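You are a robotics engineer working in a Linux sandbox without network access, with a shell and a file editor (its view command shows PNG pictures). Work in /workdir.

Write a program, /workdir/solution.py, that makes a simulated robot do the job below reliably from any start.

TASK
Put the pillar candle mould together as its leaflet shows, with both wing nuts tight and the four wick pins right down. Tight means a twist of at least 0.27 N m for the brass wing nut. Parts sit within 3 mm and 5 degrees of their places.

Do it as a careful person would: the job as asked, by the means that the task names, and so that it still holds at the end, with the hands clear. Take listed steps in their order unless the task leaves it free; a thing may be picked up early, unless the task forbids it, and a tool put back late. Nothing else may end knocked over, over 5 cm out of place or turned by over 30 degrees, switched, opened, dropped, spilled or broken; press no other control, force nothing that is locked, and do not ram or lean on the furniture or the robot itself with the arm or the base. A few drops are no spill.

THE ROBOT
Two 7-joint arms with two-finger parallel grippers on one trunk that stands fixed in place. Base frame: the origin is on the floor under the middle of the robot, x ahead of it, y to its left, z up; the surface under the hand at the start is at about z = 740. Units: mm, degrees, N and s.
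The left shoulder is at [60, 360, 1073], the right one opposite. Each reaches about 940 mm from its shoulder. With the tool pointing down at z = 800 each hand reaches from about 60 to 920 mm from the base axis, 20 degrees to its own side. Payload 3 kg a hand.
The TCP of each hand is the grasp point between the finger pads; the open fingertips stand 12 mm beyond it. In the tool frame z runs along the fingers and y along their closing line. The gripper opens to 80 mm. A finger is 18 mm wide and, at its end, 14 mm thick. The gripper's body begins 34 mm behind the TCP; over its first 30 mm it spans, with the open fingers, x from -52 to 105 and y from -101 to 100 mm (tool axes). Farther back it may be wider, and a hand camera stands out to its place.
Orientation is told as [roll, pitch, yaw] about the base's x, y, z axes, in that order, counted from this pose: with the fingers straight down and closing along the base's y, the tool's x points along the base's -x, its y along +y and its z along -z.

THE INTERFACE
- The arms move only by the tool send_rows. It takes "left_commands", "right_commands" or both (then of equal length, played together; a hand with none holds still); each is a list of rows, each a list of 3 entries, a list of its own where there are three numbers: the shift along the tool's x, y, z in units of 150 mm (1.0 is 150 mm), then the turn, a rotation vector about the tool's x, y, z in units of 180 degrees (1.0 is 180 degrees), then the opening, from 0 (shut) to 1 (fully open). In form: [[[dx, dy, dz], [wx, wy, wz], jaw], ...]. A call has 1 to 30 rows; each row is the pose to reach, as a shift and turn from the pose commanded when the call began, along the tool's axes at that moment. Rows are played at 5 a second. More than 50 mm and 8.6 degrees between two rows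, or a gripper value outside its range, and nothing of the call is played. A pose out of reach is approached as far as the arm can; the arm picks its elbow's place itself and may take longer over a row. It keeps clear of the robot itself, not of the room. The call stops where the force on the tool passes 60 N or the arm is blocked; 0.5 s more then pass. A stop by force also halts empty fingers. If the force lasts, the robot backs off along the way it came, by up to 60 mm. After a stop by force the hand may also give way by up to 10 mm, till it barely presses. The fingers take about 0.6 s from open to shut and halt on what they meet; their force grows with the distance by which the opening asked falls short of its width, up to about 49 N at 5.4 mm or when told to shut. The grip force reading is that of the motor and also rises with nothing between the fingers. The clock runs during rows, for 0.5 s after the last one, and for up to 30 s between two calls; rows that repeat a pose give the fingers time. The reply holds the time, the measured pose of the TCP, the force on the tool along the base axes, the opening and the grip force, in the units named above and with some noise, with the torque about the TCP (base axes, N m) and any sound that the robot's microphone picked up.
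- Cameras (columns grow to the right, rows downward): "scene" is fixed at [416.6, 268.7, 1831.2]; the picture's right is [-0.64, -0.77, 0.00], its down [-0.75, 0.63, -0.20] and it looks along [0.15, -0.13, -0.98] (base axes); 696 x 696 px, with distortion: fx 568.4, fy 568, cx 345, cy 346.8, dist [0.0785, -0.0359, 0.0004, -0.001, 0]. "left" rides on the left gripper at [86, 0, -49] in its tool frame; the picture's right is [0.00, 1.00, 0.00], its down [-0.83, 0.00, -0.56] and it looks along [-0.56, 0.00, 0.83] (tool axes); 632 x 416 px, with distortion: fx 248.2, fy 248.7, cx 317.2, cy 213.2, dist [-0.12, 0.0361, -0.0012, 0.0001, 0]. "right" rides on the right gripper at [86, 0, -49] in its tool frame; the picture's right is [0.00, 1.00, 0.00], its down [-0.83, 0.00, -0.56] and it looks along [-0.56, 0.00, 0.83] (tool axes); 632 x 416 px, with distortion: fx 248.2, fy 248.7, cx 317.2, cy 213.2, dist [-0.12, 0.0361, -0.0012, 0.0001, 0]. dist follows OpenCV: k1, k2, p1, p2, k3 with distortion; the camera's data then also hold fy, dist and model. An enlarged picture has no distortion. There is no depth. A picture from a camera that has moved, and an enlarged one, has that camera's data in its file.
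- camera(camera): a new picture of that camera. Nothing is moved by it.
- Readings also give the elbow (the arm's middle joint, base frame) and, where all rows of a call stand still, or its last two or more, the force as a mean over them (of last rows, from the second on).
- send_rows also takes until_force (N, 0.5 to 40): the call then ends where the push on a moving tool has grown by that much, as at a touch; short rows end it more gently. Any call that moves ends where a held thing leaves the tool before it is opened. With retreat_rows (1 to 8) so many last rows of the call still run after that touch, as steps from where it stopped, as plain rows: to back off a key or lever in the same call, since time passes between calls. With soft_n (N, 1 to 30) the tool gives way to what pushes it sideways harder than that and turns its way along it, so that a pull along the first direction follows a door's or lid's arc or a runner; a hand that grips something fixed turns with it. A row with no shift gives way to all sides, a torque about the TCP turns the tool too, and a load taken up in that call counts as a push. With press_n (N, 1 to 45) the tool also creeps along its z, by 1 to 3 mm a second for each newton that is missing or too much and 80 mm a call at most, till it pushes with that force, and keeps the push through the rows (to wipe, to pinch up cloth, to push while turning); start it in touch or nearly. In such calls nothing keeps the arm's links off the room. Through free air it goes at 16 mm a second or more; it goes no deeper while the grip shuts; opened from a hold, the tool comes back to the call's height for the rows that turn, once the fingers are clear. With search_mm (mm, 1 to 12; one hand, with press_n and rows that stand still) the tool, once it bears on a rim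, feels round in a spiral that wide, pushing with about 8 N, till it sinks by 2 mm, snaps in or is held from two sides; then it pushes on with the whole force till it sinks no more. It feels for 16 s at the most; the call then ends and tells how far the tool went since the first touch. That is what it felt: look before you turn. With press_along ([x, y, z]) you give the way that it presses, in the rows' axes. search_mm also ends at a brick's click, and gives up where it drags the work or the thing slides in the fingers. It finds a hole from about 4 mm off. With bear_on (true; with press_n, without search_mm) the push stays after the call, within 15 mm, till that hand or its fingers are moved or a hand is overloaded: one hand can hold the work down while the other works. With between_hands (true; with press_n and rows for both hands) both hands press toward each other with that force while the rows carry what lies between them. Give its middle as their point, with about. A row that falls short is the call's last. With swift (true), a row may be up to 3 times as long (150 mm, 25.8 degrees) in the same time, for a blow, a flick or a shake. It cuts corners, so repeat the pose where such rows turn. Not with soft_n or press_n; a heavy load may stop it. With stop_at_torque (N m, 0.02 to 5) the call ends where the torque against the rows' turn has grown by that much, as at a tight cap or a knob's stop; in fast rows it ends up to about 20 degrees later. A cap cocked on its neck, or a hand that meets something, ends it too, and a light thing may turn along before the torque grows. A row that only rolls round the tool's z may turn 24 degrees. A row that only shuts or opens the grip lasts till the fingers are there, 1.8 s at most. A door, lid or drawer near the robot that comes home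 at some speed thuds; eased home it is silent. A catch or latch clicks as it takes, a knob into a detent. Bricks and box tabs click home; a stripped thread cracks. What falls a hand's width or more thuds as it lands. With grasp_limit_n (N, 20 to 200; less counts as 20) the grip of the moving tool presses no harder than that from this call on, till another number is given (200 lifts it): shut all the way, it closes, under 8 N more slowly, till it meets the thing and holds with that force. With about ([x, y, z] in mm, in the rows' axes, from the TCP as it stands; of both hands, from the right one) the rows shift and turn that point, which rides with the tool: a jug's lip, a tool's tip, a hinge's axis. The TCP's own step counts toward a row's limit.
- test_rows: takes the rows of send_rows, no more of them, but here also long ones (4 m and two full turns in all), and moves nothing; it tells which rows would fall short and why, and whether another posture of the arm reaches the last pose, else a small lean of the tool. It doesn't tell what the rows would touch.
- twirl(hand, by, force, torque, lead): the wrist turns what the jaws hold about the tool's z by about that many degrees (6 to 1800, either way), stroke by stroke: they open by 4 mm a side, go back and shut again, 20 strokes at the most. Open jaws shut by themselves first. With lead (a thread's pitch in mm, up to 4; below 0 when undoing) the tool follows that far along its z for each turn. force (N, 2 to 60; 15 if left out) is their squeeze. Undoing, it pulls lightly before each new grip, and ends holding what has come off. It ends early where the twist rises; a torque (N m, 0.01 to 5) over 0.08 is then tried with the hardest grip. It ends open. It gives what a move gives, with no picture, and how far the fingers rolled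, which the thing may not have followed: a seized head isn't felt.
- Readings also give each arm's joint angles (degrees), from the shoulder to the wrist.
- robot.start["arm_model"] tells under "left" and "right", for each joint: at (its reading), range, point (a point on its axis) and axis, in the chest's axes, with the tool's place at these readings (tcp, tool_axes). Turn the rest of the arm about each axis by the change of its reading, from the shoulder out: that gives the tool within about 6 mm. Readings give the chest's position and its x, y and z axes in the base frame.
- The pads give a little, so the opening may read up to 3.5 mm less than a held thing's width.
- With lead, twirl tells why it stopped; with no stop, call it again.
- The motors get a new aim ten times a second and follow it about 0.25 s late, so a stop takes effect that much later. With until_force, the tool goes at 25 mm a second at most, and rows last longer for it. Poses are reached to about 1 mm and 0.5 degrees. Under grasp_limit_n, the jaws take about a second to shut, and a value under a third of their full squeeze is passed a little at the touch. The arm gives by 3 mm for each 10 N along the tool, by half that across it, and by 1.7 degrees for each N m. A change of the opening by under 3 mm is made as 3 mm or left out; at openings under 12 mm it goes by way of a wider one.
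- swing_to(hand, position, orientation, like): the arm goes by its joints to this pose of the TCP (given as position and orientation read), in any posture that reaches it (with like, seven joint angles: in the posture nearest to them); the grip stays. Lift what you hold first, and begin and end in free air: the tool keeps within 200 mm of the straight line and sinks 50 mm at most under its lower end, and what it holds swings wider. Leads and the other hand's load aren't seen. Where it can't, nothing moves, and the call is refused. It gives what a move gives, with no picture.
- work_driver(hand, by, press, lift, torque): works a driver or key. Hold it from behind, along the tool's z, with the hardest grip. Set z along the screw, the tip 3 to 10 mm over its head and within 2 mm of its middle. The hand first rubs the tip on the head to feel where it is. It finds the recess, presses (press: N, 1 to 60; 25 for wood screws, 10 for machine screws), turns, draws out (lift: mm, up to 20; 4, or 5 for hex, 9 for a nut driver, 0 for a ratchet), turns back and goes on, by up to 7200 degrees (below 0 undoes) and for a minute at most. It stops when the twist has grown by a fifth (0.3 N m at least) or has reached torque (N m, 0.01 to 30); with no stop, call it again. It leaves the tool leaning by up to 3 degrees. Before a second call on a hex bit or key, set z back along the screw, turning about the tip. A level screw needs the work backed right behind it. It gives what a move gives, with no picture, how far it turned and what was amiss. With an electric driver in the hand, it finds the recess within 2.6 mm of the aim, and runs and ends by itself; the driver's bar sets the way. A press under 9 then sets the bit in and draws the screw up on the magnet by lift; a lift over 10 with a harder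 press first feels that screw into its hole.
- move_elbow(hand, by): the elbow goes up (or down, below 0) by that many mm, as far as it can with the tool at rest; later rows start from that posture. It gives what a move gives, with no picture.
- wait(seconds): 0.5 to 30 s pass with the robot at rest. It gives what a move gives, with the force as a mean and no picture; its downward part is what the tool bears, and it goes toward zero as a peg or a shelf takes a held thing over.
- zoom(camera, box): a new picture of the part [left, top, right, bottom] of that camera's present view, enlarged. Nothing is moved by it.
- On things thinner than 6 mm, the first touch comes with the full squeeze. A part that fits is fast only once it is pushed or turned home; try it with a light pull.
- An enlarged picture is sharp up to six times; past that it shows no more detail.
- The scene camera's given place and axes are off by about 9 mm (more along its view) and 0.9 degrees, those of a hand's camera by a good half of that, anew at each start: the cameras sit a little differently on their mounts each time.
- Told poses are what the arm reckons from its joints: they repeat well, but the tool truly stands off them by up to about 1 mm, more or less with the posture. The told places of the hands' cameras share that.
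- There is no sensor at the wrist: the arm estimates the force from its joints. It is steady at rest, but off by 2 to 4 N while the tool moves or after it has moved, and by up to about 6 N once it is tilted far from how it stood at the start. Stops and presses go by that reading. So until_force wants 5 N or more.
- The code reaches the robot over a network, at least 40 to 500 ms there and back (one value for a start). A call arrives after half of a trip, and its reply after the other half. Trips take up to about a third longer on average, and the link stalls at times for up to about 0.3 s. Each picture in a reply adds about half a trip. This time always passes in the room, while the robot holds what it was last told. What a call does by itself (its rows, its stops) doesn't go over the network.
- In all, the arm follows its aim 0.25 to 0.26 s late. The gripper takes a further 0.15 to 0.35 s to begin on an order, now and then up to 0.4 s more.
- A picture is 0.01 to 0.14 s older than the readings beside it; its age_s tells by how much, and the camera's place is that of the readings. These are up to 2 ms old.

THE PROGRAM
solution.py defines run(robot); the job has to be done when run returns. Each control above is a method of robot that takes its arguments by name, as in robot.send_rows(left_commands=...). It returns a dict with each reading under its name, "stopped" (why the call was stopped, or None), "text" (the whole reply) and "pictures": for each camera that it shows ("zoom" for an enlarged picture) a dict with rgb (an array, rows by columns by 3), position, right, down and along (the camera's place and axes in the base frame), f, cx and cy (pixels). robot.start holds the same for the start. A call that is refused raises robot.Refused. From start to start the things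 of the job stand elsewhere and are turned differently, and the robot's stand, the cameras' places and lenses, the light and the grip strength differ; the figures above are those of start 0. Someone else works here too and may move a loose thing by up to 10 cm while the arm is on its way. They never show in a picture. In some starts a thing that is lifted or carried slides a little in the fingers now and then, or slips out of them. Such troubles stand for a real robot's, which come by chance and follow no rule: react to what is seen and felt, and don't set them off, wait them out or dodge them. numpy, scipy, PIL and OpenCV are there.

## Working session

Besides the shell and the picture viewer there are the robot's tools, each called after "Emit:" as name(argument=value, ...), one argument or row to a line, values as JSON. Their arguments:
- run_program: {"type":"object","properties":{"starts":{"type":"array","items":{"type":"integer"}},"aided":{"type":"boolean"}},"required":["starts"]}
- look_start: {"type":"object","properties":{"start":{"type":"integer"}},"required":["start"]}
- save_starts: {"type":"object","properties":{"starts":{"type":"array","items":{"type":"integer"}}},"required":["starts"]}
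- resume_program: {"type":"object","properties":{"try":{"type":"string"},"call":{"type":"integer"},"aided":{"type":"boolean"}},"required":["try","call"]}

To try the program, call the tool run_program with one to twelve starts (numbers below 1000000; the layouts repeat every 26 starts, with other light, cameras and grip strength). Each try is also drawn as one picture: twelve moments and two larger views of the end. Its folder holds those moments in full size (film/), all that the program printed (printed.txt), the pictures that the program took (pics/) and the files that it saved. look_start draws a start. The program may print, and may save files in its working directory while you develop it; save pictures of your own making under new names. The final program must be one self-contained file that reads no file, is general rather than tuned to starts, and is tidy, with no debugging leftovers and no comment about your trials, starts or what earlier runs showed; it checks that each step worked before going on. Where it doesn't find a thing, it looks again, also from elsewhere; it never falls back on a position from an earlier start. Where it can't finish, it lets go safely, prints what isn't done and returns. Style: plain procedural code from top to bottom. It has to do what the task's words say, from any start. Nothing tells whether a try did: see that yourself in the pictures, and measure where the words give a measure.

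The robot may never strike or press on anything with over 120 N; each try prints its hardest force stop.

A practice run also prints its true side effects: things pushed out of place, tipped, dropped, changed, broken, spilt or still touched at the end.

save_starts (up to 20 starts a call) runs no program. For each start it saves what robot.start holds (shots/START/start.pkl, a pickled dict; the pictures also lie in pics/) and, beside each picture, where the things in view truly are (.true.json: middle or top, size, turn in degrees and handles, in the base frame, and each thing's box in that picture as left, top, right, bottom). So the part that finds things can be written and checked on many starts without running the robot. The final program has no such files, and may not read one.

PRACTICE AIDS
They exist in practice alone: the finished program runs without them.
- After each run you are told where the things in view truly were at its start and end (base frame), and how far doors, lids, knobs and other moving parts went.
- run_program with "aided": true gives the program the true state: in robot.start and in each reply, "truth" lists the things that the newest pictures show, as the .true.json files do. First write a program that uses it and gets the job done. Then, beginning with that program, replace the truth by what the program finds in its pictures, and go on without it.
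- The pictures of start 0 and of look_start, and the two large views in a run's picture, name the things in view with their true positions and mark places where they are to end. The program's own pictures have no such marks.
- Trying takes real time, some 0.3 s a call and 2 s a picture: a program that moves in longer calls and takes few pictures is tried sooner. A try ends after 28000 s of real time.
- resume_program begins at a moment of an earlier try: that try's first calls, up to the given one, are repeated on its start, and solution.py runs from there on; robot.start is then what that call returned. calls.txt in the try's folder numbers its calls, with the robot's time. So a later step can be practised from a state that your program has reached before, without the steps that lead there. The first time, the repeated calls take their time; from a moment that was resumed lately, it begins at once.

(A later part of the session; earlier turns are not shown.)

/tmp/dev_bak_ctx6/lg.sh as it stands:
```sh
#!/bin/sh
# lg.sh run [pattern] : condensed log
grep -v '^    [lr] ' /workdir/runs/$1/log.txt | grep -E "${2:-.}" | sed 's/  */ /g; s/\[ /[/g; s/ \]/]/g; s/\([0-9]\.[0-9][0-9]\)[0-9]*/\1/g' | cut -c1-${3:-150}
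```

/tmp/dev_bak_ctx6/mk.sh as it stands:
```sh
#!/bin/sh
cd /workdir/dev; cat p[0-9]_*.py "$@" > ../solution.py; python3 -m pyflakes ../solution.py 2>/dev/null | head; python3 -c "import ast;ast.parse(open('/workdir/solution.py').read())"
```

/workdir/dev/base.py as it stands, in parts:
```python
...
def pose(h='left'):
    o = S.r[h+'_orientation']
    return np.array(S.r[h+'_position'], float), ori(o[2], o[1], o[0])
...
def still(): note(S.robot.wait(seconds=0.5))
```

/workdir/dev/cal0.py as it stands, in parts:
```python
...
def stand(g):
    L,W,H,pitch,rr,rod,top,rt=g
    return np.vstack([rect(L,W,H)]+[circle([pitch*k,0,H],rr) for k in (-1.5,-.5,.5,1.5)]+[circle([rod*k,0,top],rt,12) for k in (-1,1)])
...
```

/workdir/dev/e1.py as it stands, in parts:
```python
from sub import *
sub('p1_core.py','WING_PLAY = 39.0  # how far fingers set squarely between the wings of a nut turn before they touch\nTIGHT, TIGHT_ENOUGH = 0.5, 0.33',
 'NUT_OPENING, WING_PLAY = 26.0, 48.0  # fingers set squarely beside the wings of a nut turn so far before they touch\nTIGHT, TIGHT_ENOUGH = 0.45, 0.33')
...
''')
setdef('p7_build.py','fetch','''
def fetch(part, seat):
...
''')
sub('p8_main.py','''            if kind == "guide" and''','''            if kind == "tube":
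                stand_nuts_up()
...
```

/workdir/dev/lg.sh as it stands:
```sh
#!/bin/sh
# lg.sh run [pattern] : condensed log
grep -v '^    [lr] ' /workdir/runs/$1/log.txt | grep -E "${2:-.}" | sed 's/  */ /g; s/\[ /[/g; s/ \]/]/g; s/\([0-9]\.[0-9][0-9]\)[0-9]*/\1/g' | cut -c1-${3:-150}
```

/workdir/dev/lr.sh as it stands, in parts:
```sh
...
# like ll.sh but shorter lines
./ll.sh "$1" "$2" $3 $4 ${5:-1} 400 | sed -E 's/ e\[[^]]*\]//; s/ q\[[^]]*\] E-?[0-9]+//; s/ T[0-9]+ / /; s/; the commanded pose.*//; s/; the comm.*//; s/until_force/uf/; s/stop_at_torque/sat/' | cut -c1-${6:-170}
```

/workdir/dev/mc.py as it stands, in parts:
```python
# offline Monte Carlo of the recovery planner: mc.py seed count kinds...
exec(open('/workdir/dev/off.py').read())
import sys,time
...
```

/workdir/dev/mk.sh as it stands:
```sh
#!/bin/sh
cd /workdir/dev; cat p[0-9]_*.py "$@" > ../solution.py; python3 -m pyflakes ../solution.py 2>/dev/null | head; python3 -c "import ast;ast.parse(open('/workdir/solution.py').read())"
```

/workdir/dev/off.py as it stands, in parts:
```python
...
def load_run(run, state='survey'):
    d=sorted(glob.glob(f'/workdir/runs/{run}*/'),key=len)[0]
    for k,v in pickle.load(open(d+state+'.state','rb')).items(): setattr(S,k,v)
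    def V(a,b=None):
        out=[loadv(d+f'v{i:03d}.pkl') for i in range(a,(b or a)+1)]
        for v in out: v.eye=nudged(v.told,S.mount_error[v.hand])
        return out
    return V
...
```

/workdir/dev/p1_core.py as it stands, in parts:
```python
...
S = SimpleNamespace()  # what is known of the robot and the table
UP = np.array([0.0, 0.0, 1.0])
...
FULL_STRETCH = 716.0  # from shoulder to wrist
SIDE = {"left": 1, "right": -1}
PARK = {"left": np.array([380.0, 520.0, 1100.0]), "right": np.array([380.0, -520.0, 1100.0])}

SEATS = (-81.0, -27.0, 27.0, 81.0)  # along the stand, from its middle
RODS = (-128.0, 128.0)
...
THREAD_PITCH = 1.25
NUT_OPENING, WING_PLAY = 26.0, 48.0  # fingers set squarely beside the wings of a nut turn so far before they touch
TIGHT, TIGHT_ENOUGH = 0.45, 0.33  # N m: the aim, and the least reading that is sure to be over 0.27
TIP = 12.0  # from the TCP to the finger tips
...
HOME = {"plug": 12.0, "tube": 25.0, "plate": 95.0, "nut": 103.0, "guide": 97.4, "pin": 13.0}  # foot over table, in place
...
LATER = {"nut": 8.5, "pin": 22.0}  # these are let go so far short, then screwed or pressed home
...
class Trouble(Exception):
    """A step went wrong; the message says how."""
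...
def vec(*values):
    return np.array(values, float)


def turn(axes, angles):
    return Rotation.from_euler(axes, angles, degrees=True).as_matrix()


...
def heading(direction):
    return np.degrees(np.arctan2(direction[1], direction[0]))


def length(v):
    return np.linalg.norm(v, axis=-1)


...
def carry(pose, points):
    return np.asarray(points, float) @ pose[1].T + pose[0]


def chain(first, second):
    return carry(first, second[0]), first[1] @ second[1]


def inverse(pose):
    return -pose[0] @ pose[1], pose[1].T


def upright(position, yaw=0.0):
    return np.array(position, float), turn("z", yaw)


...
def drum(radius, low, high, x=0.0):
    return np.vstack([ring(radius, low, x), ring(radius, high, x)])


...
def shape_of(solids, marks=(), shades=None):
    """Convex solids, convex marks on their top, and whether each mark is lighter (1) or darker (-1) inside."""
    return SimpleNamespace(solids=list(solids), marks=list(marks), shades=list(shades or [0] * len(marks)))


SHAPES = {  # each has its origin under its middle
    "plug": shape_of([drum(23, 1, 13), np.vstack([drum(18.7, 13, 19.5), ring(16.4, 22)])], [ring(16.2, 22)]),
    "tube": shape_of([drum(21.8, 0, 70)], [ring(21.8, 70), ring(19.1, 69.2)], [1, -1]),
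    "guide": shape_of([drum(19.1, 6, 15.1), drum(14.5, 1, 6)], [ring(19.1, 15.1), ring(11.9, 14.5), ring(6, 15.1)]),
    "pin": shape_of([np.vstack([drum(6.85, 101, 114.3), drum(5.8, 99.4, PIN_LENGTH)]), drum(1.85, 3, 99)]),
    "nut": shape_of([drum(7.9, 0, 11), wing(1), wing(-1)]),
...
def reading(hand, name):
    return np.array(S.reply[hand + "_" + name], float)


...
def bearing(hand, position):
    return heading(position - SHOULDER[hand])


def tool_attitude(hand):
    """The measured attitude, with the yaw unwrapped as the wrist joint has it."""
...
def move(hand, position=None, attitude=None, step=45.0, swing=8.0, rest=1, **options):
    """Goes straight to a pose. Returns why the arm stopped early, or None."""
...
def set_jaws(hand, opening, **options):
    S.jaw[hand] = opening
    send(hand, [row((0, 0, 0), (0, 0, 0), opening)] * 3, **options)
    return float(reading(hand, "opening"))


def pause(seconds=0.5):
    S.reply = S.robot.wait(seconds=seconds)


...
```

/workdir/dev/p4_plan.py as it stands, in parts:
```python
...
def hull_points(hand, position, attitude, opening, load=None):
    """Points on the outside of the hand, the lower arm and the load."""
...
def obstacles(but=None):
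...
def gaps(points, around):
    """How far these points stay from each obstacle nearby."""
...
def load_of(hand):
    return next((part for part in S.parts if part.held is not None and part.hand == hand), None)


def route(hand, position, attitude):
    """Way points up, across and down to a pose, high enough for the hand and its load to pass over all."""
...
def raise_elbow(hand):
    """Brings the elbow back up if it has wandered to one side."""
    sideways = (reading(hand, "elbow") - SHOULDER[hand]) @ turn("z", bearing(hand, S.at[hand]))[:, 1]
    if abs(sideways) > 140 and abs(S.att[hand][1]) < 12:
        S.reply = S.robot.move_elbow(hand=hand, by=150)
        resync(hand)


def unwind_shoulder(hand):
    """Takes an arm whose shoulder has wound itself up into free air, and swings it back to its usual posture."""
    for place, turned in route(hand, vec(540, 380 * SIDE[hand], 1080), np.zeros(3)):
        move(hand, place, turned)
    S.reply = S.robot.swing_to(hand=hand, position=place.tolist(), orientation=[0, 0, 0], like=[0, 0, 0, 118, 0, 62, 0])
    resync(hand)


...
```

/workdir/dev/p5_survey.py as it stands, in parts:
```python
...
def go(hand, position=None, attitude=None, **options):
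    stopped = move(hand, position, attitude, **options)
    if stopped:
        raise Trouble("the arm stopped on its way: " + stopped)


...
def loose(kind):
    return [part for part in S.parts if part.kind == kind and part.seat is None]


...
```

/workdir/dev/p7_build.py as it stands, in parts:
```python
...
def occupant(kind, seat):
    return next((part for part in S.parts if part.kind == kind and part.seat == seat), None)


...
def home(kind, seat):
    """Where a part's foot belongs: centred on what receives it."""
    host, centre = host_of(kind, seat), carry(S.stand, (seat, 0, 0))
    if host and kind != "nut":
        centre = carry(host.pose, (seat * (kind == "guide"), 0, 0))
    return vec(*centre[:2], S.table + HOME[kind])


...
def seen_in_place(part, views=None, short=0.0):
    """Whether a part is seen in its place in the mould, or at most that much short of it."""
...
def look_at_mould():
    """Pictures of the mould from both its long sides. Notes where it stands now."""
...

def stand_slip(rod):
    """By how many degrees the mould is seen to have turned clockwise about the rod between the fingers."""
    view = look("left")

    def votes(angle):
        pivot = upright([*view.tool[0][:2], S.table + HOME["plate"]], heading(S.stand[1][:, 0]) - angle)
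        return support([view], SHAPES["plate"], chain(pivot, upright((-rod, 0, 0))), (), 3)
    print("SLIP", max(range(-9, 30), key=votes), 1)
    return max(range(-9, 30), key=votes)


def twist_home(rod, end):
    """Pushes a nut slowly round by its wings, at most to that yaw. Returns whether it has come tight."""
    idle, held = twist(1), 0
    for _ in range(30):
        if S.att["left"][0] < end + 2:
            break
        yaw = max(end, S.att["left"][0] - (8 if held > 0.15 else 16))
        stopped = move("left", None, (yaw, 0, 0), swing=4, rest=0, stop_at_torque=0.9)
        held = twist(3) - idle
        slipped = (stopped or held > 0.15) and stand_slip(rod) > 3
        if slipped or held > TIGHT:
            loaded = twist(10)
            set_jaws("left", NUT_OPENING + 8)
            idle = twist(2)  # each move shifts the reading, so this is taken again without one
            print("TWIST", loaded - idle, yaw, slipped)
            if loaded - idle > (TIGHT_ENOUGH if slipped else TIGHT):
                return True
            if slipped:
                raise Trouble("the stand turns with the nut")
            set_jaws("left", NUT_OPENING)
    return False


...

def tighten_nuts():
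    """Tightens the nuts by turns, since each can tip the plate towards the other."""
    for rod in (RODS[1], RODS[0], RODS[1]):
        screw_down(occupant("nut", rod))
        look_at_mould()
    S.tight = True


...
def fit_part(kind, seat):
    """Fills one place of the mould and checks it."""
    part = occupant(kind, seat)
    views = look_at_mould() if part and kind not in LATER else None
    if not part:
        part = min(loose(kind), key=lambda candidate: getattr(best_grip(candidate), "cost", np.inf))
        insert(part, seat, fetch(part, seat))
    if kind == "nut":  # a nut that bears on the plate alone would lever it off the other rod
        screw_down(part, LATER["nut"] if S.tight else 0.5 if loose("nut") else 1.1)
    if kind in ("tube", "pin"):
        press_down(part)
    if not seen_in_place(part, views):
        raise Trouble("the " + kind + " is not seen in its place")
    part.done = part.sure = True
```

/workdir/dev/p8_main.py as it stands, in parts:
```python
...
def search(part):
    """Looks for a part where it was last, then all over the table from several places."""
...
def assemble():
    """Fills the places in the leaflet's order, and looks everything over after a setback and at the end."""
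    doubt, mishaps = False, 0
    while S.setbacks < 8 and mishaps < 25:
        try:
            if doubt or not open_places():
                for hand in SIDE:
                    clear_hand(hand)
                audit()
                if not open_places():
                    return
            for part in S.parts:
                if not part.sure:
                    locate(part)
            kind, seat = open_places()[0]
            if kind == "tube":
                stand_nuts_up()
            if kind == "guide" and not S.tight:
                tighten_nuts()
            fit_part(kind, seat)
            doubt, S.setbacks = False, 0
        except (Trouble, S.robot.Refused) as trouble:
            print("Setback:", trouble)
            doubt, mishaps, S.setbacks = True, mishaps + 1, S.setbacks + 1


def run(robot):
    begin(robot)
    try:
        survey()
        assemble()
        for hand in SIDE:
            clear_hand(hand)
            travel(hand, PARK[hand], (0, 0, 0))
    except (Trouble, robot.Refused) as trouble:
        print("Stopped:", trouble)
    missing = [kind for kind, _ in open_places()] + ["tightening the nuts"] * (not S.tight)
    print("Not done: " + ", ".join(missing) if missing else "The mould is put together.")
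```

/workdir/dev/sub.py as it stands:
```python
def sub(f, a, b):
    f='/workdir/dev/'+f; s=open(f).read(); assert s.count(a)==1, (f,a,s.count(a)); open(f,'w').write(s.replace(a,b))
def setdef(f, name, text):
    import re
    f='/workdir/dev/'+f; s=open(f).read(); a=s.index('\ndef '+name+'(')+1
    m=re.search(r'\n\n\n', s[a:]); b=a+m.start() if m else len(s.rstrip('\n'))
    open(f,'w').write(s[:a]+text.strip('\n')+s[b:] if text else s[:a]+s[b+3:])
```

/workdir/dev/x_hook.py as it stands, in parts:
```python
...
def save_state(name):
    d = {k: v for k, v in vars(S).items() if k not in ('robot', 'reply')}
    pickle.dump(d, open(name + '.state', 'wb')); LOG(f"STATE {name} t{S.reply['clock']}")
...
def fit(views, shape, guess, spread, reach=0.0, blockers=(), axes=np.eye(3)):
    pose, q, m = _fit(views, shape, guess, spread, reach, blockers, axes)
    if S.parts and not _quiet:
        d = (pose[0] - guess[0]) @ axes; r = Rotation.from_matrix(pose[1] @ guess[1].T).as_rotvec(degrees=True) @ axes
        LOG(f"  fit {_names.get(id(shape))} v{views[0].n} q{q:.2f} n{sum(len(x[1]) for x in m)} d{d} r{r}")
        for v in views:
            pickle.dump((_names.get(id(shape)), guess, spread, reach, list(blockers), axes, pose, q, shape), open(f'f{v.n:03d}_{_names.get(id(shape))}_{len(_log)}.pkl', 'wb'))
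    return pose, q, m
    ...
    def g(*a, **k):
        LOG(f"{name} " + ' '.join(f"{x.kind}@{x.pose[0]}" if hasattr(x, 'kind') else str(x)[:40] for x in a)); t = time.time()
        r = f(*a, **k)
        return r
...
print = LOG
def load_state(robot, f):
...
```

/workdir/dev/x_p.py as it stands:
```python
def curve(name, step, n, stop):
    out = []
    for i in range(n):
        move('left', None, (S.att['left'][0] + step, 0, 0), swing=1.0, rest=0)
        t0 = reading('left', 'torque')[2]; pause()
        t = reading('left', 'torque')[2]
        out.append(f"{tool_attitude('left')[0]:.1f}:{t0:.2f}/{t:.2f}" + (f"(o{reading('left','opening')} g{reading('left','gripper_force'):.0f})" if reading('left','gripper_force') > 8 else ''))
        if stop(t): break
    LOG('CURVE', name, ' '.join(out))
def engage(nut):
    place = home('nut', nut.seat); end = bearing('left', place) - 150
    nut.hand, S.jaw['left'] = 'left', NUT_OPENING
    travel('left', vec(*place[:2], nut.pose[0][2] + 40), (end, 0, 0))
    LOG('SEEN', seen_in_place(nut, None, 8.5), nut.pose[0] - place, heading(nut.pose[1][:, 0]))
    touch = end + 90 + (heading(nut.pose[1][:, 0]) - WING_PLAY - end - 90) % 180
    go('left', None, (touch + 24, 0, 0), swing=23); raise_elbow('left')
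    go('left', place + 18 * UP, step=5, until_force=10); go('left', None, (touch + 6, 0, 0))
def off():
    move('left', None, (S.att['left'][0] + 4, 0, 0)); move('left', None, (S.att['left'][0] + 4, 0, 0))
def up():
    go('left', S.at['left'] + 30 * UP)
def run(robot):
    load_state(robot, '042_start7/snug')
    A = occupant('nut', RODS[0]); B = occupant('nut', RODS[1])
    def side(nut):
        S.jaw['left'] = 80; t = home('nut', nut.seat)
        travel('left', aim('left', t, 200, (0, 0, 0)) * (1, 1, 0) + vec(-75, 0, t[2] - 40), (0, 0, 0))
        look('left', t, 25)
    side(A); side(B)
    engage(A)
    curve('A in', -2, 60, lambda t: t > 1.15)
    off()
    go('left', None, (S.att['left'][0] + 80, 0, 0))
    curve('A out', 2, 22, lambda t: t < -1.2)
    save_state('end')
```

View /workdir/dev/m.png

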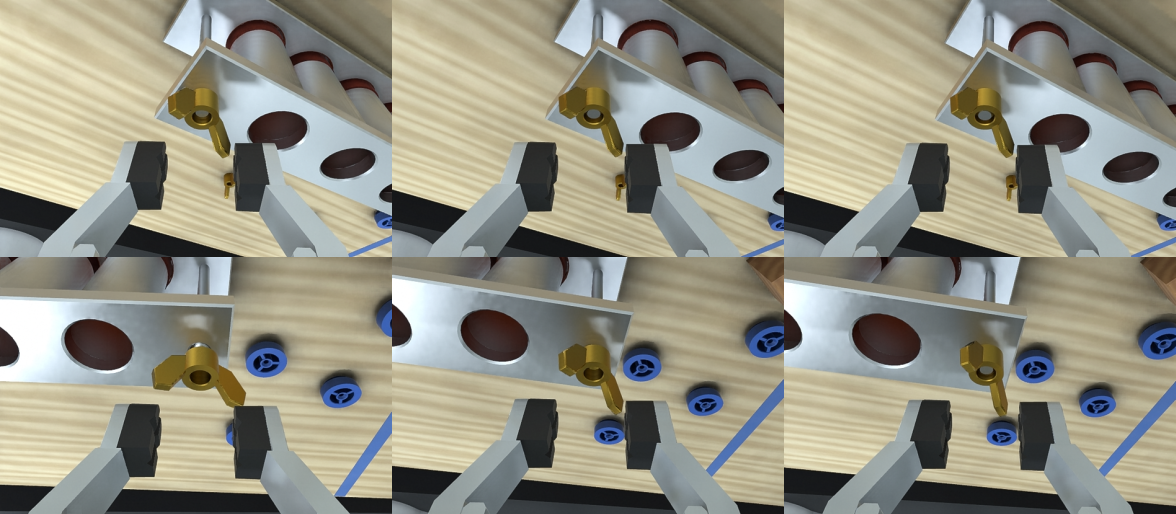

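```bash
cd /workdir/dev; cat > t31.py <<'E'
exec(open('/workdir/dev/off.py').read())
import re,sys
for run in sys.argv[1:]:
    V=load_run(run,'nut'); plate=occupant('plate',0); print('==',run,S.table)
    L=open(f'/workdir/runs/{run}/log.txt').read().split('\n'); out=[]
    for i,l in enumerate(L):
        if l.startswith('NUT') and len(out)<27:
            n=int(re.search(r' v(\d+)',L[i-1]).group(1)); v=V(n)[0]; rod=RODS[int(carry(inverse(S.stand),v.tool[0])[0]>0)]
            sh=shape_of([],[m-(rod,0,0) for m in SHAPES['plate'].marks]); g=chain(plate.pose,upright((rod,0,0))); g=upright([*g[0][:2],S.table+95],heading(g[1][:,0]))
            best=max((fit([v],sh,(g[0]+dz*UP,g[1]@turn('y',-np.sign(rod)*dz/4)),(1,1,2,.1,.3,.5),0,[carry(upright(home('nut',rod)),drum(20,0,25))],g[1]) for dz in (0,2,4,6)),key=lambda r:r[1])
            out.append(f"{'AB'[rod>0]}{float(l[5:l.index(']')].split()[2]):.1f}/{best[0][0][2]-g[0][2]:.1f}")
    print(' '.join(out))
E
python3 t31.py 042_start7 042_start2 040_start7 040_start8 040_start12
```

```text
== 042_start7 745.2
A7.7/1.1 A6.8/0.9 A6.4/1.0 A5.5/1.0 A4.9/1.1 A4.4/1.0 A3.8/1.1 A3.2/1.0 A2.7/1.1 A1.7/0.9 A1.1/0.9 A0.4/1.6 B7.5/3.6 B6.7/3.4 B6.2/3.6 B5.3/3.4 B4.9/2.7 B4.1/2.5 B3.5/2.1 B3.1/2.8 B2.3/2.3 B1.7/1.4 B0.9/1.3 B1.0/1.3 A0.5/0.7 B0.7/1.7
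== 042_start2 730.6
A7.4/0.7 A7.0/1.7 A6.4/1.2 A5.3/0.9 A4.7/0.8 A4.3/1.0 A3.6/1.0 A3.0/1.0 A2.5/1.1 A1.9/1.0 A1.3/1.2 A0.8/1.2 B7.2/2.4 B6.8/3.0 B6.2/3.6 B5.5/3.0 B5.3/3.4 B4.5/4.1 B3.9/3.7 B3.2/2.8 B2.4/2.3 B2.0/3.0 B1.2/2.2 B1.1/0.7 B1.0/0.2 B0.9/6.3 B1.1/4.7
== 040_start7 745.3
A7.1/0.9 A6.4/0.5 A5.5/0.2 A5.0/0.3 A4.6/0.4 A3.9/0.5 A3.0/0.2 A2.5/0.4 A2.1/0.5 A1.5/0.7 A0.9/0.6 A0.5/0.3 B7.2/1.9 B6.6/1.2 B5.8/0.7 B5.1/1.5 B4.7/1.7 B3.9/1.5 B3.5/1.3 B2.7/1.9 B2.4/1.4 B1.6/0.7 B1.2/1.7 B1.2/1.4 B0.0/0.7 B0.2/1.0 B0.2/1.4
== 040_start8 740.7
A7.7/0.8 A6.5/0.6 A5.9/0.7 A5.2/0.6 A4.5/0.6 A4.0/0.8 A3.2/0.6 A2.4/0.5 A2.2/0.8 A1.5/0.7 A0.8/0.7 A0.7/1.6 B7.9/1.1 B7.0/2.0 B6.2/1.4 B5.9/2.2 B4.8/1.8 B4.2/1.3 B3.8/2.1 B3.0/0.7 B2.4/0.7 B1.9/0.8 B0.9/1.0 B1.1/0.7 B0.3/1.1 B0.5/0.7 B0.5/1.6
== 040_start12 745.4
A7.0/0.3 A6.1/1.6 A5.4/1.5 A4.9/1.6 A4.2/2.1 A3.4/0.9 A2.9/0.2 A2.8/1.9 A1.9/0.3 A1.3/1.1 A0.8/1.4 A0.6/2.6 B6.6/0.3 B5.9/0.4 B5.4/-0.1 B4.9/0.9 B4.0/-0.1 B3.5/-0.2 B3.1/-0.2 B2.6/0.5 B1.8/-0.2 B1.1/-0.0 B0.7/1.0 B0.9/0.8 B-0.5/0.5 B-0.2/0.3 B-0.5/-0.2
```

```bash
cd /workdir/dev; python3 - <<'E'
from sub import *
sub('x_p.py','''def engage(nut):''','''def engage(nut, undo=0):''')
sub('x_p.py','''    go('left', None, (touch + 24, 0, 0), swing=23); raise_elbow('left')
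''','''    if undo:
        touch = end - 10 + (heading(nut.pose[1][:, 0]) - end + 10) % 180
        go('left', None, (touch, 0, 0), swing=23); go('left', place + 18 * UP, step=5, until_force=10)
        for k in range(4): move('left', None, (touch + 48 + undo, 0, 0), swing=3)
        move('left', None, (S.att['left'][0] - 8, 0, 0)); move('left', None, (S.att['left'][0] - 8, 0, 0)); return up()
    go('left', None, (touch + 24, 0, 0), swing=23); raise_elbow('left')
''')
sub('x_p.py',''':{t0:.2f}/{t:.2f}"''',''':{t0:.2f}/{t0-t:.2f}"''')
setdef('x_p.py','run','''
def run(robot):
    load_state(robot, '042_start7/snug')
    A = occupant('nut', RODS[0]); B = occupant('nut', RODS[1])
    engage(A, 130)
    engage(B)
    go('left', None, (-50, 0, 0), swing=3)
    curve('B in', -3.5, 36, lambda t: t > 0.6)
    off(); up()
    engage(A)
    curve('A in', -3.5, 42, lambda t: t > 0.7 or S.att['left'][0] < -190)
    save_state('end')
''')
E
./mk.sh x_hook.py x_p.py
```

```text
(no output)
```

Emit:
resume_program(
  try="042_start7",
  call=499,
)

```text
start 7: the program ran to its end; ended at 958 s after 150 calls; force stops 0; side effects: pm nut1 is still touched; picture: runs/046_start7/film.png
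truly, at the start (base frame, mm): mould stand middle [649.0, 128.0, 802.0], turned -93.0 degrees; red tip plug middle [767.0, 327.0, 756.0], turned -128.0 degrees; mould tube middle [915.0, 372.0, 780.0], turned -44.0 degrees; blue pin guide middle [544.0, -55.0, 752.0], turned 178.0 degrees; wick pin middle [665.0, -153.0, 809.0], turned -127.0 degrees; red tip plug middle [519.0, 121.0, 756.0], turned -80.0 degrees; mould tube middle [659.0, 455.0, 780.0], turned 138.0 degrees; blue pin guide middle [592.0, -165.0, 752.0], turned -16.0 degrees; wick pin middle [698.0, -178.0, 809.0], turned -127.0 degrees; red tip plug middle [575.0, 304.0, 756.0], turned 176.0 degrees; mould tube middle [482.0, 403.0, 780.0], turned -89.0 degrees; blue pin guide middle [422.0, -39.0, 752.0], turned -160.0 degrees; wick pin middle [735.0, -203.0, 809.0], turned -127.0 degrees; red tip plug middle [553.0, 475.0, 756.0], turned 2.0 degrees; mould tube middle [822.0, 410.0, 780.0], turned 108.0 degrees; blue pin guide middle [497.0, -137.0, 752.0], turned -143.0 degrees
truly, at the end (base frame, mm): mould stand middle [649.0, 128.0, 802.0], turned -93.0 degrees; red tip plug middle [652.0, 209.0, 768.0], turned 161.0 degrees; mould tube middle [643.0, 48.0, 805.0], turned -67.0 degrees; blue pin guide middle [544.0, -55.0, 752.0], turned 178.0 degrees; wick pin middle [665.0, -153.0, 809.0], turned -127.0 degrees; red tip plug middle [649.0, 155.0, 768.0], turned -79.0 degrees; mould tube middle [647.0, 101.0, 805.0], turned 140.0 degrees; blue pin guide middle [592.0, -165.0, 752.0], turned -16.0 degrees; wick pin middle [698.0, -178.0, 809.0], turned -127.0 degrees; red tip plug middle [647.0, 101.0, 768.0], turned 179.0 degrees; mould tube middle [652.0, 209.0, 805.0], turned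 -125.0 degrees; blue pin guide middle [422.0, -39.0, 752.0], turned -160.0 degrees; wick pin middle [735.0, -203.0, 809.0], turned -127.0 degrees; red tip plug middle [644.0, 48.0, 768.0], turned 57.0 degrees; mould tube middle [649.0, 155.0, 805.0], turned 110.0 degrees; blue pin guide middle [497.0, -137.0, 752.0], turned -143.0 degrees
```

```bash
cd /workdir/dev; ./lg.sh 046_start7 . 1800 | grep -v "fit nut"; grep -c pause ../runs/046_start7/log.txt
```

```text
SEEN True [-0.53 -0.05 0.61] -112.59
SEEN True [-0.12 -0.17 0.98] -134.70
CURVE B in -53.4:-0.04/0.01 -56.9:-0.06/0.00 -60.4:-0.05/0.00 -63.9:-0.14/0.00 -67.4:-0.06/0.00 -70.9:-0.03/0.00 -74.4:-0.06/0.00 -77.9:-0.10/0.00 -81.4:-0.08/0.02 -84.7:-0.02/0.01 -88.2:-0.09/-0.01 -91.7:-0.08/0.01 -95.2:0.01/0.02 -98.6:-0.03/0.02 -101.5:0.26/0.00 -103.4:1.43/-0.03(o26.8 g18)
SEEN True [-0.36 -0.34 1.] 17.64
CURVE A in -28.1:-0.10/-0.01 -31.7:-0.06/0.01 -34.9:-0.02/0.01 -38.3:-0.04/0.01 -42.0:-0.07/0.00 -45.6:0.02/0.00 -49.1:-0.02/0.00 -52.6:-0.12/0.02 -55.7:-0.10/-0.01 -59.6:-0.07/0.01 -63.1:-0.02/0.01 -66.7:-0.02/0.02 -70.0:0.06/0.00 -73.6:0.03/0.00 -77.1:-0.13/0.01 -80.5:0.04/0.01 -84.0:0.02/0.02 -87.5:0.02/0.01 -91.0:0.06/0.03 -94.3:0.09/0.00 -97.9:0.03/0.02 -101.5:0.20/0.03 -104.6:0.10/0.01 -108.4:0.11/0.02 -111.8:0.15/0.01 -115.0:0.31/0.07 -118.4:0.17/0.04 -121.9:-0.10/0.02 -125.6:-0.05/0.00 -128.8:-0.06/0.00 -132.2:0.03/-0.01 -136.0:-0.12/-0.01 -139.2:-0.06/0.00 -141.9:0.44/0.04(o20.8 g19) -146.5:-0.03/-0.01 -150.1:0.64/0.65 -153.7:0.78/0.86 -157.1:0.88/1.02 -159.2:0.48/-0.15(o22.4 g26) -163.6:0.04/0.00 -166.1:0.69/0.07(o26.8 g18) -169.6:0.88/0.14(o26.8 g19)
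STATE end t958.3
0
```

```bash
cd /workdir/dev; grep '^    l' ../runs/046_start7/log.txt | tail -22 | sed -E 's/.* a\[ *([-0-9.]+).*F(\[[^]]*\]) Tz([-0-9.]+) o([0-9.]+) g([0-9.]+).*/\1 \2 \3 o\4 g\5/; s/  */ /g' | tr '\n' ';'; echo; for r in 034_start0 035_start0 036_start1 036_start2 036_start4 036_start10 038_start8 038_start14 038_start15; do echo == $r; grep -E "^NUT|^screw_down|=== nut" ../runs/$r/log.txt | head -42 | python3 -c "
import sys
for l in sys.stdin:
    try:
      if l[0]=='N': a=l[l.index('[')+1:l.index(']')].split(); print(f\"{float(a[2]):.1f}/{float(l[l.index(']')+1:].split()[0]):.0f}\",end=' ')
      else: print('|',end=' ')
    except Exception: print(l[:50])
print()" | cut -c1-500 | head -3; done
```

```text
-97.9 [-2.2 -4.2 -2. ] 0.03 o26.0 g1.1;-101.4 [-2.8 -1.4 -2.7] 0.2 o26.0 g0.8;-104.4 [-3.2 -2.3 -2.5] 0.1 o26.0 g2.5;-108.4 [-3.8 -2.6 -1.5] 0.11 o26.0 g2.2;-111.7 [-2.9 -3.4 -1.4] 0.15 o26.0 g2.5;-114.9 [-2.7 -4.1 -2.3] 0.31 o26.0 g2.3;-118.3 [-1. -4.6 -1.2] 0.17 o26.3 g2.8;-121.8 [ 0.9 -0.4 -1.5] -0.1 o26.3 g0.0;-125.6 [ 0.6 -1. -1.7] -0.05 o26.3 g0.1;-128.9 [-0.1 -1.2 -1.4] -0.06 o26.3 g0.1;-132.2 [ 0.1 -0.9 -1.5] 0.03 o26.3 g0.1;-135.2 [ 0.4 -0.3 -2. ] -0.12 o25.5 g0.1;-139.2 [ 0.7 -0.8 -1.5] -0.06 o25.5 g0.1;-142.2 [-0.7 -1. -1.5] 0.44 o26.5 g3.9;-146.6 [-0.2 -0.2 -2.9] -0.03 o26.0 g0.1;-148.9 [ 4.6 -1.2 -10.2] 0.64 o22.1 g25.0;-151.9 [ 1.6 -1. -3.5] 0.78 o22.6 g30.0;-155.3 [ 3.3 -0.6 -2.3] 0.88 o23.1 g30.3;-159.5 [-0.9 -0.9 2.4] 0.48 o26.5 g18.6;-163.6 [ 4.3 0.5 -1.2] 0.04 o26.3 g2.6;-165.9 [3.3 0.1 1.9] 0.69 o26.8 g17.8;-168.9 [3.1 0.5 1.3] 0.88 o26.8 g17.8;
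== 034_start0

== 035_start0
| 
== 036_start1
| | 7.2/-96 6.4/-127 5.9/-126 5.2/-126 4.4/-126 4.0/-126 3.2/-127 2.7/-127 1.9/-126 1.3/-126 0.6/-126 0.1/-126 -0.5/-126 -0.9/-125 -1.7/-126 -2.3/-125 -2.6/-126 | | | | | | | | | 
== 036_start2
| | 7.6/-86 6.9/-120 6.3/-119 5.8/-119 5.0/-119 4.5/-120 3.9/-119 3.0/-119 2.4/-119 1.9/-119 1.3/-118 0.5/-118 -0.0/-118 
== 036_start4
| | 6.9/85 6.3/-129 5.5/-127 5.1/-126 4.3/-126 3.8/-127 3.5/-128 2.7/-126 2.0/-128 1.3/-126 0.6/-128 -0.0/-125 | | 0.3/-43 | | 0.2/-43 | | 0.3/-43 | | 0.5/-43 | | 0.1/-43 | | 0.1/-43 | | 0.1/-44 
== 036_start10

== 038_start8
| | 7.9/-88 6.5/-122 5.6/-121 5.2/-122 4.8/-121 4.0/-121 3.8/-121 2.9/-121 2.2/-121 1.6/-121 0.7/-123 0.3/-121 -0.6/-121 -0.9/-119 -1.7/-123 -2.1/-121 -2.5/-121 | -2.7/35 | | -2.6/29 | | | | | | | | -2.8/29 | | -2.8/21 | | -2.5/20 
== 038_start14
| | | 7.2/96 6.3/-114 5.8/-114 5.1/-114 4.5/-114 4.0/-114 3.1/-114 2.6/-114 1.8/-114 1.2/-116 0.7/-114 -0.0/-112 -0.5/-114 -1.3/-113 -1.9/-112 -2.3/-112 | -2.4/-64 | | -2.5/-75 | | -2.6/106 | | -2.6/88 
== 038_start15
| | | 7.3/-88 6.0/-121 5.4/-122 4.8/-122 4.5/-122 3.5/-121 3.4/-122 2.2/-122 1.8/-122 1.1/-121 0.1/-121 -0.4/-120 -0.8/-120 -1.4/-120 -2.1/-121 -2.5/-121 | | | -2.6/-104 | | | 
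```

```bash
cd /workdir/dev; cat > e2.py <<'E'
from sub import *
sub('p1_core.py','TIGHT, TIGHT_ENOUGH = 0.45, 0.33  # N m: the aim, and the least reading that is sure to be over 0.27','TIGHT, TIGHT_ENOUGH = 0.6, 0.42  # N m: the aim, and the least twist that a nut has to bear at rest')
sub('p1_core.py','SIDE = {"left": 1, "right": -1}\n','SIDE = {"left": 1, "right": -1}\nOTHER = {"left": "right", "right": "left"}\n')
setdef('p4_plan.py','travel','''
def go_round(hand, position, attitude):
    """Goes to a pose by a way that is clear of the things. It feels its way down into a narrow place."""
    if abs(reading(hand, "joint angles")[2]) > 80 and not load_of(hand):
        unwind_shoulder(hand)
    way = route(hand, vec(*position), vec(*attitude))
    if way[0][0][2] > S.at[hand][2] + 1:
        go(hand, *way[0], step=25)
    if not load_of(hand):
        raise_elbow(hand)
    narrow = gaps(hull_points(hand, *way[-1], S.jaw[hand], load_of(hand)), obstacles()).min() < 8
    for (last, before), (place, turned) in zip(way, way[1:]):
        if length(place - last) + length(turned - before) > 0.01:
            go(hand, place, turned, **({"until_force": 15} if narrow and place is way[-1][0] else {}))


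def park(hand):
    if length(S.at[hand] - PARK[hand]) > 20:
        go_round(hand, PARK[hand], (0, 0, 0))


def travel(hand, position, attitude):
    """Goes to a pose by a clear way, with the other arm parked."""
    park(OTHER[hand])
    go_round(hand, position, attitude)
''')
sub('p8_main.py','travel(hand, PARK[hand], (0, 0, 0))','park(hand)')
setdef('p7_build.py','stand_slip','')
setdef('p7_build.py','twist','''
def twist_borne(hand):
    """Lets go of a nut and returns the twist that it bore. Each move shifts the reading, so the arm stays still."""
    readings = []
    for _ in range(3):
        pause()
        readings.append(reading(hand, "torque")[2])
    set_jaws(hand, NUT_OPENING + 8)
    pause()
    borne = min(readings) - reading(hand, "torque")[2]
    print("TWIST", borne, np.array(readings), tool_attitude(hand)[0])
    set_jaws(hand, NUT_OPENING)
    return borne
''')
setdef('p7_build.py','twist_home','''
def twist_home(hand, end):
    """Pushes a nut slowly round by its wings, at most to that yaw. Returns whether it has come tight."""
    idle, loaded = reading(hand, "torque")[2], False
    for _ in range(50):
        if S.att[hand][0] < end + 1:
            break
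        if not loaded:
            move(hand, None, (end, 0, 0), swing=2, rest=0, stop_at_torque=TIGHT / 2)
        move(hand, None, (S.att[hand][0] - 1.3, 0, 0), rest=0)
        twist = reading(hand, "torque")[2] - idle
        print("TW", np.array([twist]), tool_attitude(hand)[0].round(1), reading(hand, "opening"))
        if twist > TIGHT and twist_borne(hand) > TIGHT_ENOUGH:
            return True
        loaded = twist > TIGHT / 2
    return False
''')
setdef('p7_build.py','screw_down','''
def screw_down(nut, hand, gap=None):
    """Turns a nut half a turn at a time, with the fingers beside its wings: to that gap over the plate, or else tight."""
    place, heights = home("nut", nut.seat), np.zeros(0)
    end = bearing(hand, place) - (150 if hand == "left" else 75)
    nut.hand, S.jaw[hand] = hand, NUT_OPENING
    go_round(hand, vec(*place[:2], nut.pose[0][2] + 40), (end, 0, 0))
    for _ in range(20 if gap else 7):
        if not seen_in_place(nut, None, LATER["nut"]):
            raise Trouble("the nut is not seen on its rod")
        heights, wings = np.r_[heights[-3:], nut.pose[0][2] - place[2]], heading(nut.pose[1][:, 0])
        to_go = (heights.mean() - gap) / THREAD_PITCH * 360 if gap else np.inf
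        print("NUT", nut.pose[0] - place, wings, heights.mean())
        if to_go < 60:
            return
        touch, foot = end + 40 + (wings - WING_PLAY - end - 40) % 180, place + heights.mean() * UP
        go(hand, None, (touch + 24, 0, 0), swing=23)
        raise_elbow(hand)
        go(hand, foot + 17 * UP, step=5, until_force=10)
        if gap:
            move(hand, None, (max(end, touch - to_go), 0, 0), swing=23, stop_at_torque=0.45)
        tight = not gap and twist_home(hand, end)
        yaw = S.att[hand][0]
        if move(hand, None, (yaw + 8, 0, 0), rest=0):  # the arm may take this for losing a load, and stop once
            go(hand, None, (yaw + 8, 0, 0), rest=0)
        heights -= THREAD_PITCH * (touch - yaw) / 360
        nut.pose = upright(place + heights.mean() * UP, yaw + WING_PLAY)
        go(hand, foot + 40 * UP)
        if tight:
            return
    raise Trouble("the nut does not go down")
''')
setdef('p7_build.py','tighten_nuts','''
def stand_by(hand, along):
    """Takes a hand over its own half of the plate, so far from the middle, with its camera away from the other hand."""
    S.jaw[hand] = 30
    yaw = heading(S.stand[1][:, 0]) + 180 * (hand == "right")
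    go_round(hand, carry(S.stand, (-along * SIDE[hand], 0, HOME["nut"] + 45)), (yaw, 0, 0))


def hold_plate(hand):
    """Leans the finger tips on the plate with about 15 N, so that the mould cannot turn."""
    stand_by(hand, SEATS[-1])
    top = vec(*S.at[hand][:2], S.table + HOME["nut"] + TIP)
    if not move(hand, top - 10 * UP, step=3, until_force=10) or S.at[hand][2] > top[2] + 8:
        raise Trouble("the plate is not felt in its place")
    go(hand, top - 5 * UP, step=2)


def tighten_nuts():
    """Tightens the nuts by turns, each with the hand on its side while the other hand holds the mould."""
    for hand in SIDE:
        stand_by(hand, RODS[-1])
    for hand in ("right", "left") * 2:
        hold_plate(OTHER[hand])
        screw_down(occupant("nut", -RODS[-1] * SIDE[hand]), hand)
        stand_by(hand, RODS[-1])
        stand_by(OTHER[hand], RODS[-1])
    S.tight = True
    look_at_mould()
''')
sub('p7_build.py','''        screw_down(part, LATER["nut"] if S.tight else 0.5 if loose("nut") else 1.1)
''','''        park("right")
        screw_down(part, "left", 1.4)
        S.tight = False
''')
E
python3 e2.py; for s in 3 5 10 11 13 14; do echo "== $s"; ./lg.sh 042_start$s "Setback|Stopped|GAVEUP|RECOV|===|draw_in|While|EXAMINE|^search" 200 | sed -E 's/the arm stopped on its way: //; s/; the comm.*//; s/stopped in row [0-9]+ //; s/ t[0-9.]+ T[0-9]+//; s/EXAMINE ([a-z]+) ([0-9.]+) \[([-0-9]+)[.0-9]* ([-0-9]+)[.0-9]* ([0-9]+)[.0-9]*\] ([0-9]+).*/E\2@\3,\4,\3z\5<\6/; s/,[-0-9]+z/,/; s/search.*/S/; s/RECOVERED.*/OK/; s/Setback: /!/' | tr '\n' ' ' | sed 's/===/\n/g' | cut -c1-620; echo; done
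```

```text
== 3
S E0.82@569,39,738<89 S E0.86@593,265,730<1 
 plug 0 
 plug 1 S E0.30@747,288,730<61 E0.62@779,274,753<179 E0.91@470,489,754<88 OK 
 plug 2 S E0.23@496,472,731<52 E0.66@489,483,752<179 E0.84@488,494,754<90 E0.92@480,500,730<1 OK 
 tube 0 !(left hand): the force on the tool changed by as much as was asked S E0.47@665,447,731<0 E0.43@731,280,765<89 E0.34@788,177,760<86 E0.17@692,514,755<85 E0.31@700,65,784<95 E0.35@730,275,769<89 E0.33@785,179,772<92 E0.18@692,514,757<90 E0.34@702,69,772<93 E0.39@731,276,769<89 E0.29@805,219,756<70 E0.24@781,-43,782<101 E0.24@661,46,769<90 !a tube is nowhere to be seen S E0.47@665,447,732<0 E0.28@727,279,774<99 E0.26@780,180,774<93 E0.12@678,548,740<13 E0.32@636,66,765<88 E0.41@729,277,771<91 E0.32@782,180,779<93 E0.21@644,32,771<87 E0.15@693,513,743<78 E0.33@672,257,772<91 E0.34@776,181,777<96 E0.21@784,-4
 guide 0 
 guide 1 S E0.18@500,26,751<95 E0.90@464,27,730<1 OK 
 guide 2 S E0.29@556,122,752<96 E0.85@488,92,730<0 OK 
 pin 0 
 pin 1 S E0.62@534,-145,781<84 !the grip on the pin failed S E0.56@536,-150,734<90 E0.98@512,70,734<88 E0.43@524,385,733<82 !the pin did not stay where it was put S E0.40@530,390,734<91 E0.91@522,393,733<87 !(left hand): the force on the tool passed its limit at 73 N (the readings are from after the stop) !(left hand): the force on the tool passed its limit at 60 N (the readings are from after the stop) GAVEUP pin 
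 nut 0 
 nut 1 S E0.31@621,266,733<91 E0.77@651,258,739<90 draw_in nut@[651.5 258.49 739.01] E0.82@655,297,738<90 draw_in nut@[655.24 297.6 738.69] E0.87@647,335,738<89 E0.84@460,383,731<1 OK 
 nut 2 S E0.41@571,341,735<77 E0.95@486,381,731<0 !(left hand): the force on the tool changed by as much as was asked S E0.83@486,381,731<0 !(left hand): the force on the tool changed by as much as was asked S E0.90@486,380,730<1 Stopped: dev cutoff 

== 5
S E0.85@386,248,755<89 S E0.81@435,176,754<87 
 pin 0 
 pin 1 S E0.58@572,179,764<86 E0.46@715,-99,763<76 E0.70@549,634,745<90 draw_in pin@[549.53 634.66 745.52] E0.20@493,647,749<86 !the pin did not stay where it was put S E0.42@568,462,750<85 E0.53@721,649,765<94 E0.65@553,635,746<89 draw_in pin@[553.51 635.04 746.09] E0.33@527,460,751<82 !the pin did not stay where it was put S E0.30@517,455,758<88 E0.70@518,635,753<90 draw_in pin@[518.4 635.15 753.55] !the pin is not where it was S E0.62@518,639,747<91 draw_in pin@[518.68 639.87 747.31] E0.19@551,597,745<3 !the pin did not stay where it was put GAVEUP pin 
 guide 0 
 guide 1 S E0.93@603,75,748<0 OK 
 guide 2 S E0.39@602,87,755<97 E0.62@607,20,742<12 draw_in guide@[607.86 20.51 742.64] !the guide is not where it was S E0.63@609,15,748<18 !the guide is not where it was S E0.59@611,15,747<19 E0.69@609,19,741<0 !the guide is not where it was S E0.60@610,19,742<8 !the guide is not where it was GAVEUP guide 
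 nut 0 E0.91@463,54,755<89 E0.84@458,57,747<0 
 nut 1 S E0.21@499,163,745<5 E0.87@473,92,747<0 OK 
 nut 2 S E0.53@487,114,752<78 E0.89@450,67,758<117 E0.90@463,56,755<89 E0.90@457,58,747<0 OK 
 tube 0 
 tube 1 S E0.27@580,329,788<85 E0.32@603,327,782<89 E0.40@700,397,789<92 E0.29@706,175,769<82 E0.22@606,180,781<68 E0.36@602,328,782<89 E0.29@694,179,790<89 E0.26@573,145,791<88 E0.29@558,315,782<68 E0.36@602,328,782<89 E0.30@702,169,783<91 E0.26@697,399,784<92 E0.30@574,149,785<79 !a tube is nowhere to be seen S E0.28@614,305,791<90 E0.37@605,338,786<90 E0.33@662,435,784<85 E0.37@705,169,772<92 E0.25@602,329,759<21 E0.36@602,328,782<89 E0.47@725,214,781<72 E0.28@596,126,789<89 E0.30@567,324,763<70 E0.37@602,328,782<89 E0.34@707,168,771<90 E0.34@663,431,778<84 E0.25@613,174,780<87 !a tube is nowhere to be seen S 

== 10
S E0.86@505,239,755<90 S E0.91@572,-3,754<88 
 tube 0 
 tube 1 S E0.11@743,280,768<73 E0.76@701,393,769<90 OK 
 tube 2 S E0.29@538,446,770<89 E0.96@799,472,747<0 OK 
 pin 0 
 pin 1 S E0.49@557,-112,787<98 E0.67@579,-345,750<79 !the pin is not where it was S E0.68@609,-142,750<87 !the pin is not where it was S E0.88@608,-154,750<87 draw_in pin@[608.45 -154.72 750.09] !there is no room to grip the pin draw_in pin@[608.45 -154.72 750.09] !there is no room to grip the pin GAVEUP pin 
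 plug 0 draw_in plug@[933.43 414.27 747.4] E0.94@894,414,748<1 
 plug 1 S !fell short S !fell short S !fell short S !fell short GAVEUP plug 
 plate 0 !fell short !fell short !fell short !fell short GAVEUP plate 
 guide 0 !fell short !fell short !fell short !fell short GAVEUP guide 

== 11
S E0.87@491,267,742<89 S E0.87@560,117,742<89 
 guide 0 !(right hand): the arm was blocked (forearm on something outside) S E0.0@862,-31,733<0 E0.0@861,-27,734<0 E0.44@705,-134,753<62 E0.41@764,-142,743<90 E0.0@860,-29,734<0 E0.0@817,-121,754<0 E0.37@733,40,777<89 !fell short S E0.0@862,-31,733<0 E0.0@861,-27,734<0 E0.43@708,-157,743<90 E0.43@771,-141,735<90 E0.0@860,-29,734<0 E0.0@817,-121,754<0 E0.42@736,57,802<92 E0.38@762,-65,862<90 E0.0@859,-29,734<0 E0.0@813,-126,754<0 !a guide is nowhere to be seen S E0.0@862,-31,733<0 E0.0@861,-27,734<0 E0.44@712,-157,731<90 E0.40@773,-154,745<83 E0.0@860,-28,734<0 E0.0@816,-121,754<0 E0.44@731,57,796<91 E0.42@755,-57
 nut 0 E0.93@462,99,735<0 
 nut 1 S E0.30@542,200,738<111 E0.90@486,123,734<0 OK 
 nut 2 S E0.22@500,140,725<3 E0.89@420,162,734<0 OK 
 pin 0 
 pin 1 S E0.59@784,-22,774<90 E0.0@764,-190,732<0 E0.31@301,16,740<83 E0.29@303,-170,742<86 E0.0@846,-251,752<0 E0.46@630,-98,745<68 E0.51@633,-76,751<7 E0.43@687,-142,735<88 E0.0@837,-90,732<0 !the pin is not where it was S E0.0@845,-251,752<0 E0.0@763,-191,732<0 E0.27@879,139,757<91 E0.33@245,-37,734<86 E0.36@721,-79,726<8 E0.29@894,-130,736<89 E0.0@835,-88,732<0 E0.27@807,349,754<87 !the pin is not where it was S E0.0@843,-252,752<0 E0.0@764,-190,732<0 E0.36@701,-95,736<88 E0.37@303,18,730<80 E0.40@731,19,743<78 E0.30@808,340,754<86 E0.39@677,-146,738<89 E0.0@838,-90,732<0 !the pin is not where it was S E0.0@8
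 plug 0 
 plug 1 S E0.31@751,335,774<79 E0.86@802,381,735<1 OK 
 plug 2 S E0.27@698,302,767<90 E0.31@806,347,756<93 E0.52@571,235,746<9 E0.31@794,396,748<54 E0.28@841,332,769<88 E0.53@574,335,745<4 E0.31@798,385,764<87 E0.26@856,381,752<58 E0.24@850,376,766<56 E0.25@824,340,753<87 E0.95@570,230,735<1 E0.29@836,337,771<100 E0.36@569,333,757<90 !a plug is nowhere to be seen S E0.28@692,284,769<55 E0.32@783,341,769<86 E0.45@578,230,749<29 E0.27@786,387,741<58 E0.34@838,339,775<82 E0.32@805,392,754<87 E0.25@860,377,749<48 E0.28@849,379,768<56 E0.34@835,378,753<89 E0.31@794,359,761<92 E0.39@570,220,758<31 E0.24@835,341,756<97 E0.28@805,353,761<89 !a plug is nowhere to be seen S E0

== 13
S E0.88@490,42,755<89 S E0.82@547,280,755<90 
 nut 0 E0.88@454,-43,747<0 
 nut 1 S E0.14@523,58,762<76 E0.88@570,63,748<0 OK 
 nut 2 S E0.30@590,180,761<71 E0.55@568,17,757<2 E0.34@777,-97,761<2 E0.0@787,-344,767<0 E0.48@611,-132,757<8 E0.47@568,17,757<1 E0.40@604,-136,761<97 E0.52@725,50,770<104 E0.50@726,212,771<105 E0.54@568,17,757<0 E0.32@592,-322,780<12 E0.54@737,189,761<79 E0.46@716,28,760<80 !a nut is nowhere to be seen S E0.33@592,182,764<91 E0.53@568,17,757<3 E0.38@777,-86,750<5 E0.0@788,-344,767<0 E0.37@605,-129,748<6 E0.44@572,20,740<11 E0.37@610,-131,745<6 E0.44@724,215,773<92 E0.46@736,30,766<91 E0.48@573,14,737<4 E0.35@610,-318,778<88 E0.47@725,184,763<94 E0.4@781,-114,748<91 !a nut is nowhere to be seen S E0.33@597,170,76
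 plug 0 
 plug 1 S E0.62@616,188,759<23 draw_in plug@[616.42 188.17 759.33] !there is no room to grip the plug draw_in plug@[616.42 188.17 759.33] !there is no room to grip the plug draw_in plug@[616.42 188.17 759.33] !there is no room to grip the plug draw_in plug@[616.42 188.17 759.33] !there is no room to grip the plug GAVEUP plug 
 tube 0 
 tube 1 S E0.07@423,235,768<73 E0.26@574,205,789<88 E0.24@591,-12,786<88 E0.24@585,126,782<89 E0.25@684,222,782<87 E0.24@591,255,781<70 E0.22@654,-4,792<65 E0.21@622,87,781<90 E0.34@724,192,792<93 E0.27@578,213,776<88 E0.22@589,-15,783<70 E0.29@614,83,784<89 E0.27@725,190,788<91 !a tube is nowhere to be seen S E0.02@440,262,757<18 E0.22@588,220,778<17 E0.23@583,-7,793<74 E0.25@620,84,776<93 E0.44@711,192,799<91 E0.26@564,214,792<85 E0.24@584,-5,781<68 E0.27@578,114,790<63 E0.31@720,193,793<95 E0.32@614,183,788<92 E0.23@661,-3,792<74 E0.22@634,86,782<87 E0.36@717,-36,780<90 !a tube is nowhere to be seen S E0.02@39

== 14
S E0.83@574,174,740<91 S E0.82@592,315,740<89 
 plate 0 
 plate 1 S E0.36@774,178,745<0 E0.98@786,176,744<0 OK 
 plate 2 S E0.45@662,193,746<11 E0.98@729,185,747<4 OK 
 pin 0 
 pin 1 S E0.39@581,41,735<84 E0.64@848,113,752<91 draw_in pin@[848.06 113.91 752.57] !the pin is not where it was S E0.67@844,114,737<87 draw_in pin@[844.75 114.48 737.76] !there is no room to grip the pin draw_in pin@[844.75 114.48 737.76] !there is no room to grip the pin draw_in pin@[844.75 114.48 737.76] !there is no room to grip the pin GAVEUP pin 
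 guide 0 
 guide 1 S E0.77@577,-121,727<1 !the guide is not where it was S E0.70@577,-122,727<1 !the guide is not where it was S E0.68@580,-123,731<12 !the guide is not where it was S E0.72@578,-121,727<0 !the guide is not where it was GAVEUP guide 
 tube 0 E0.97@497,195,734<0 !(left hand): the held thing left the tool S E0.98@497,203,733<0 
 tube 1 S E0.09@522,187,762<77 E0.84@437,129,754<90 E0.75@540,-69,755<90 !(left hand): the force on the tool changed by as much as was asked S E0.76@540,-69,754<91 E0.64@546,-69,755<89 OK 
 tube 2 S E0.23@612,194,749<90 E0.56@384,136,754<89 E0.32@635,299,769<73 E0.18@650,122,784<78 E0.44@387,66,745<99 E0.94@445,169,754<90 OK 
 nut 0 E0.22@520,28,741<86 !the nut did not stay where it was put S E0.25@512,28,748<81 E0.82@542,22,732<1 
 nut 1 S E0.22@587,138,742<86 E0.93@522,1,732<0 OK 
 nut 2 S E0.41@529,10,734<2 E0.87@526,8,733<0 !(left hand): the force on the tool changed by as much as was asked S E0.18@525,8,740<6 E0.91@590,-66,732<0 OK 
```

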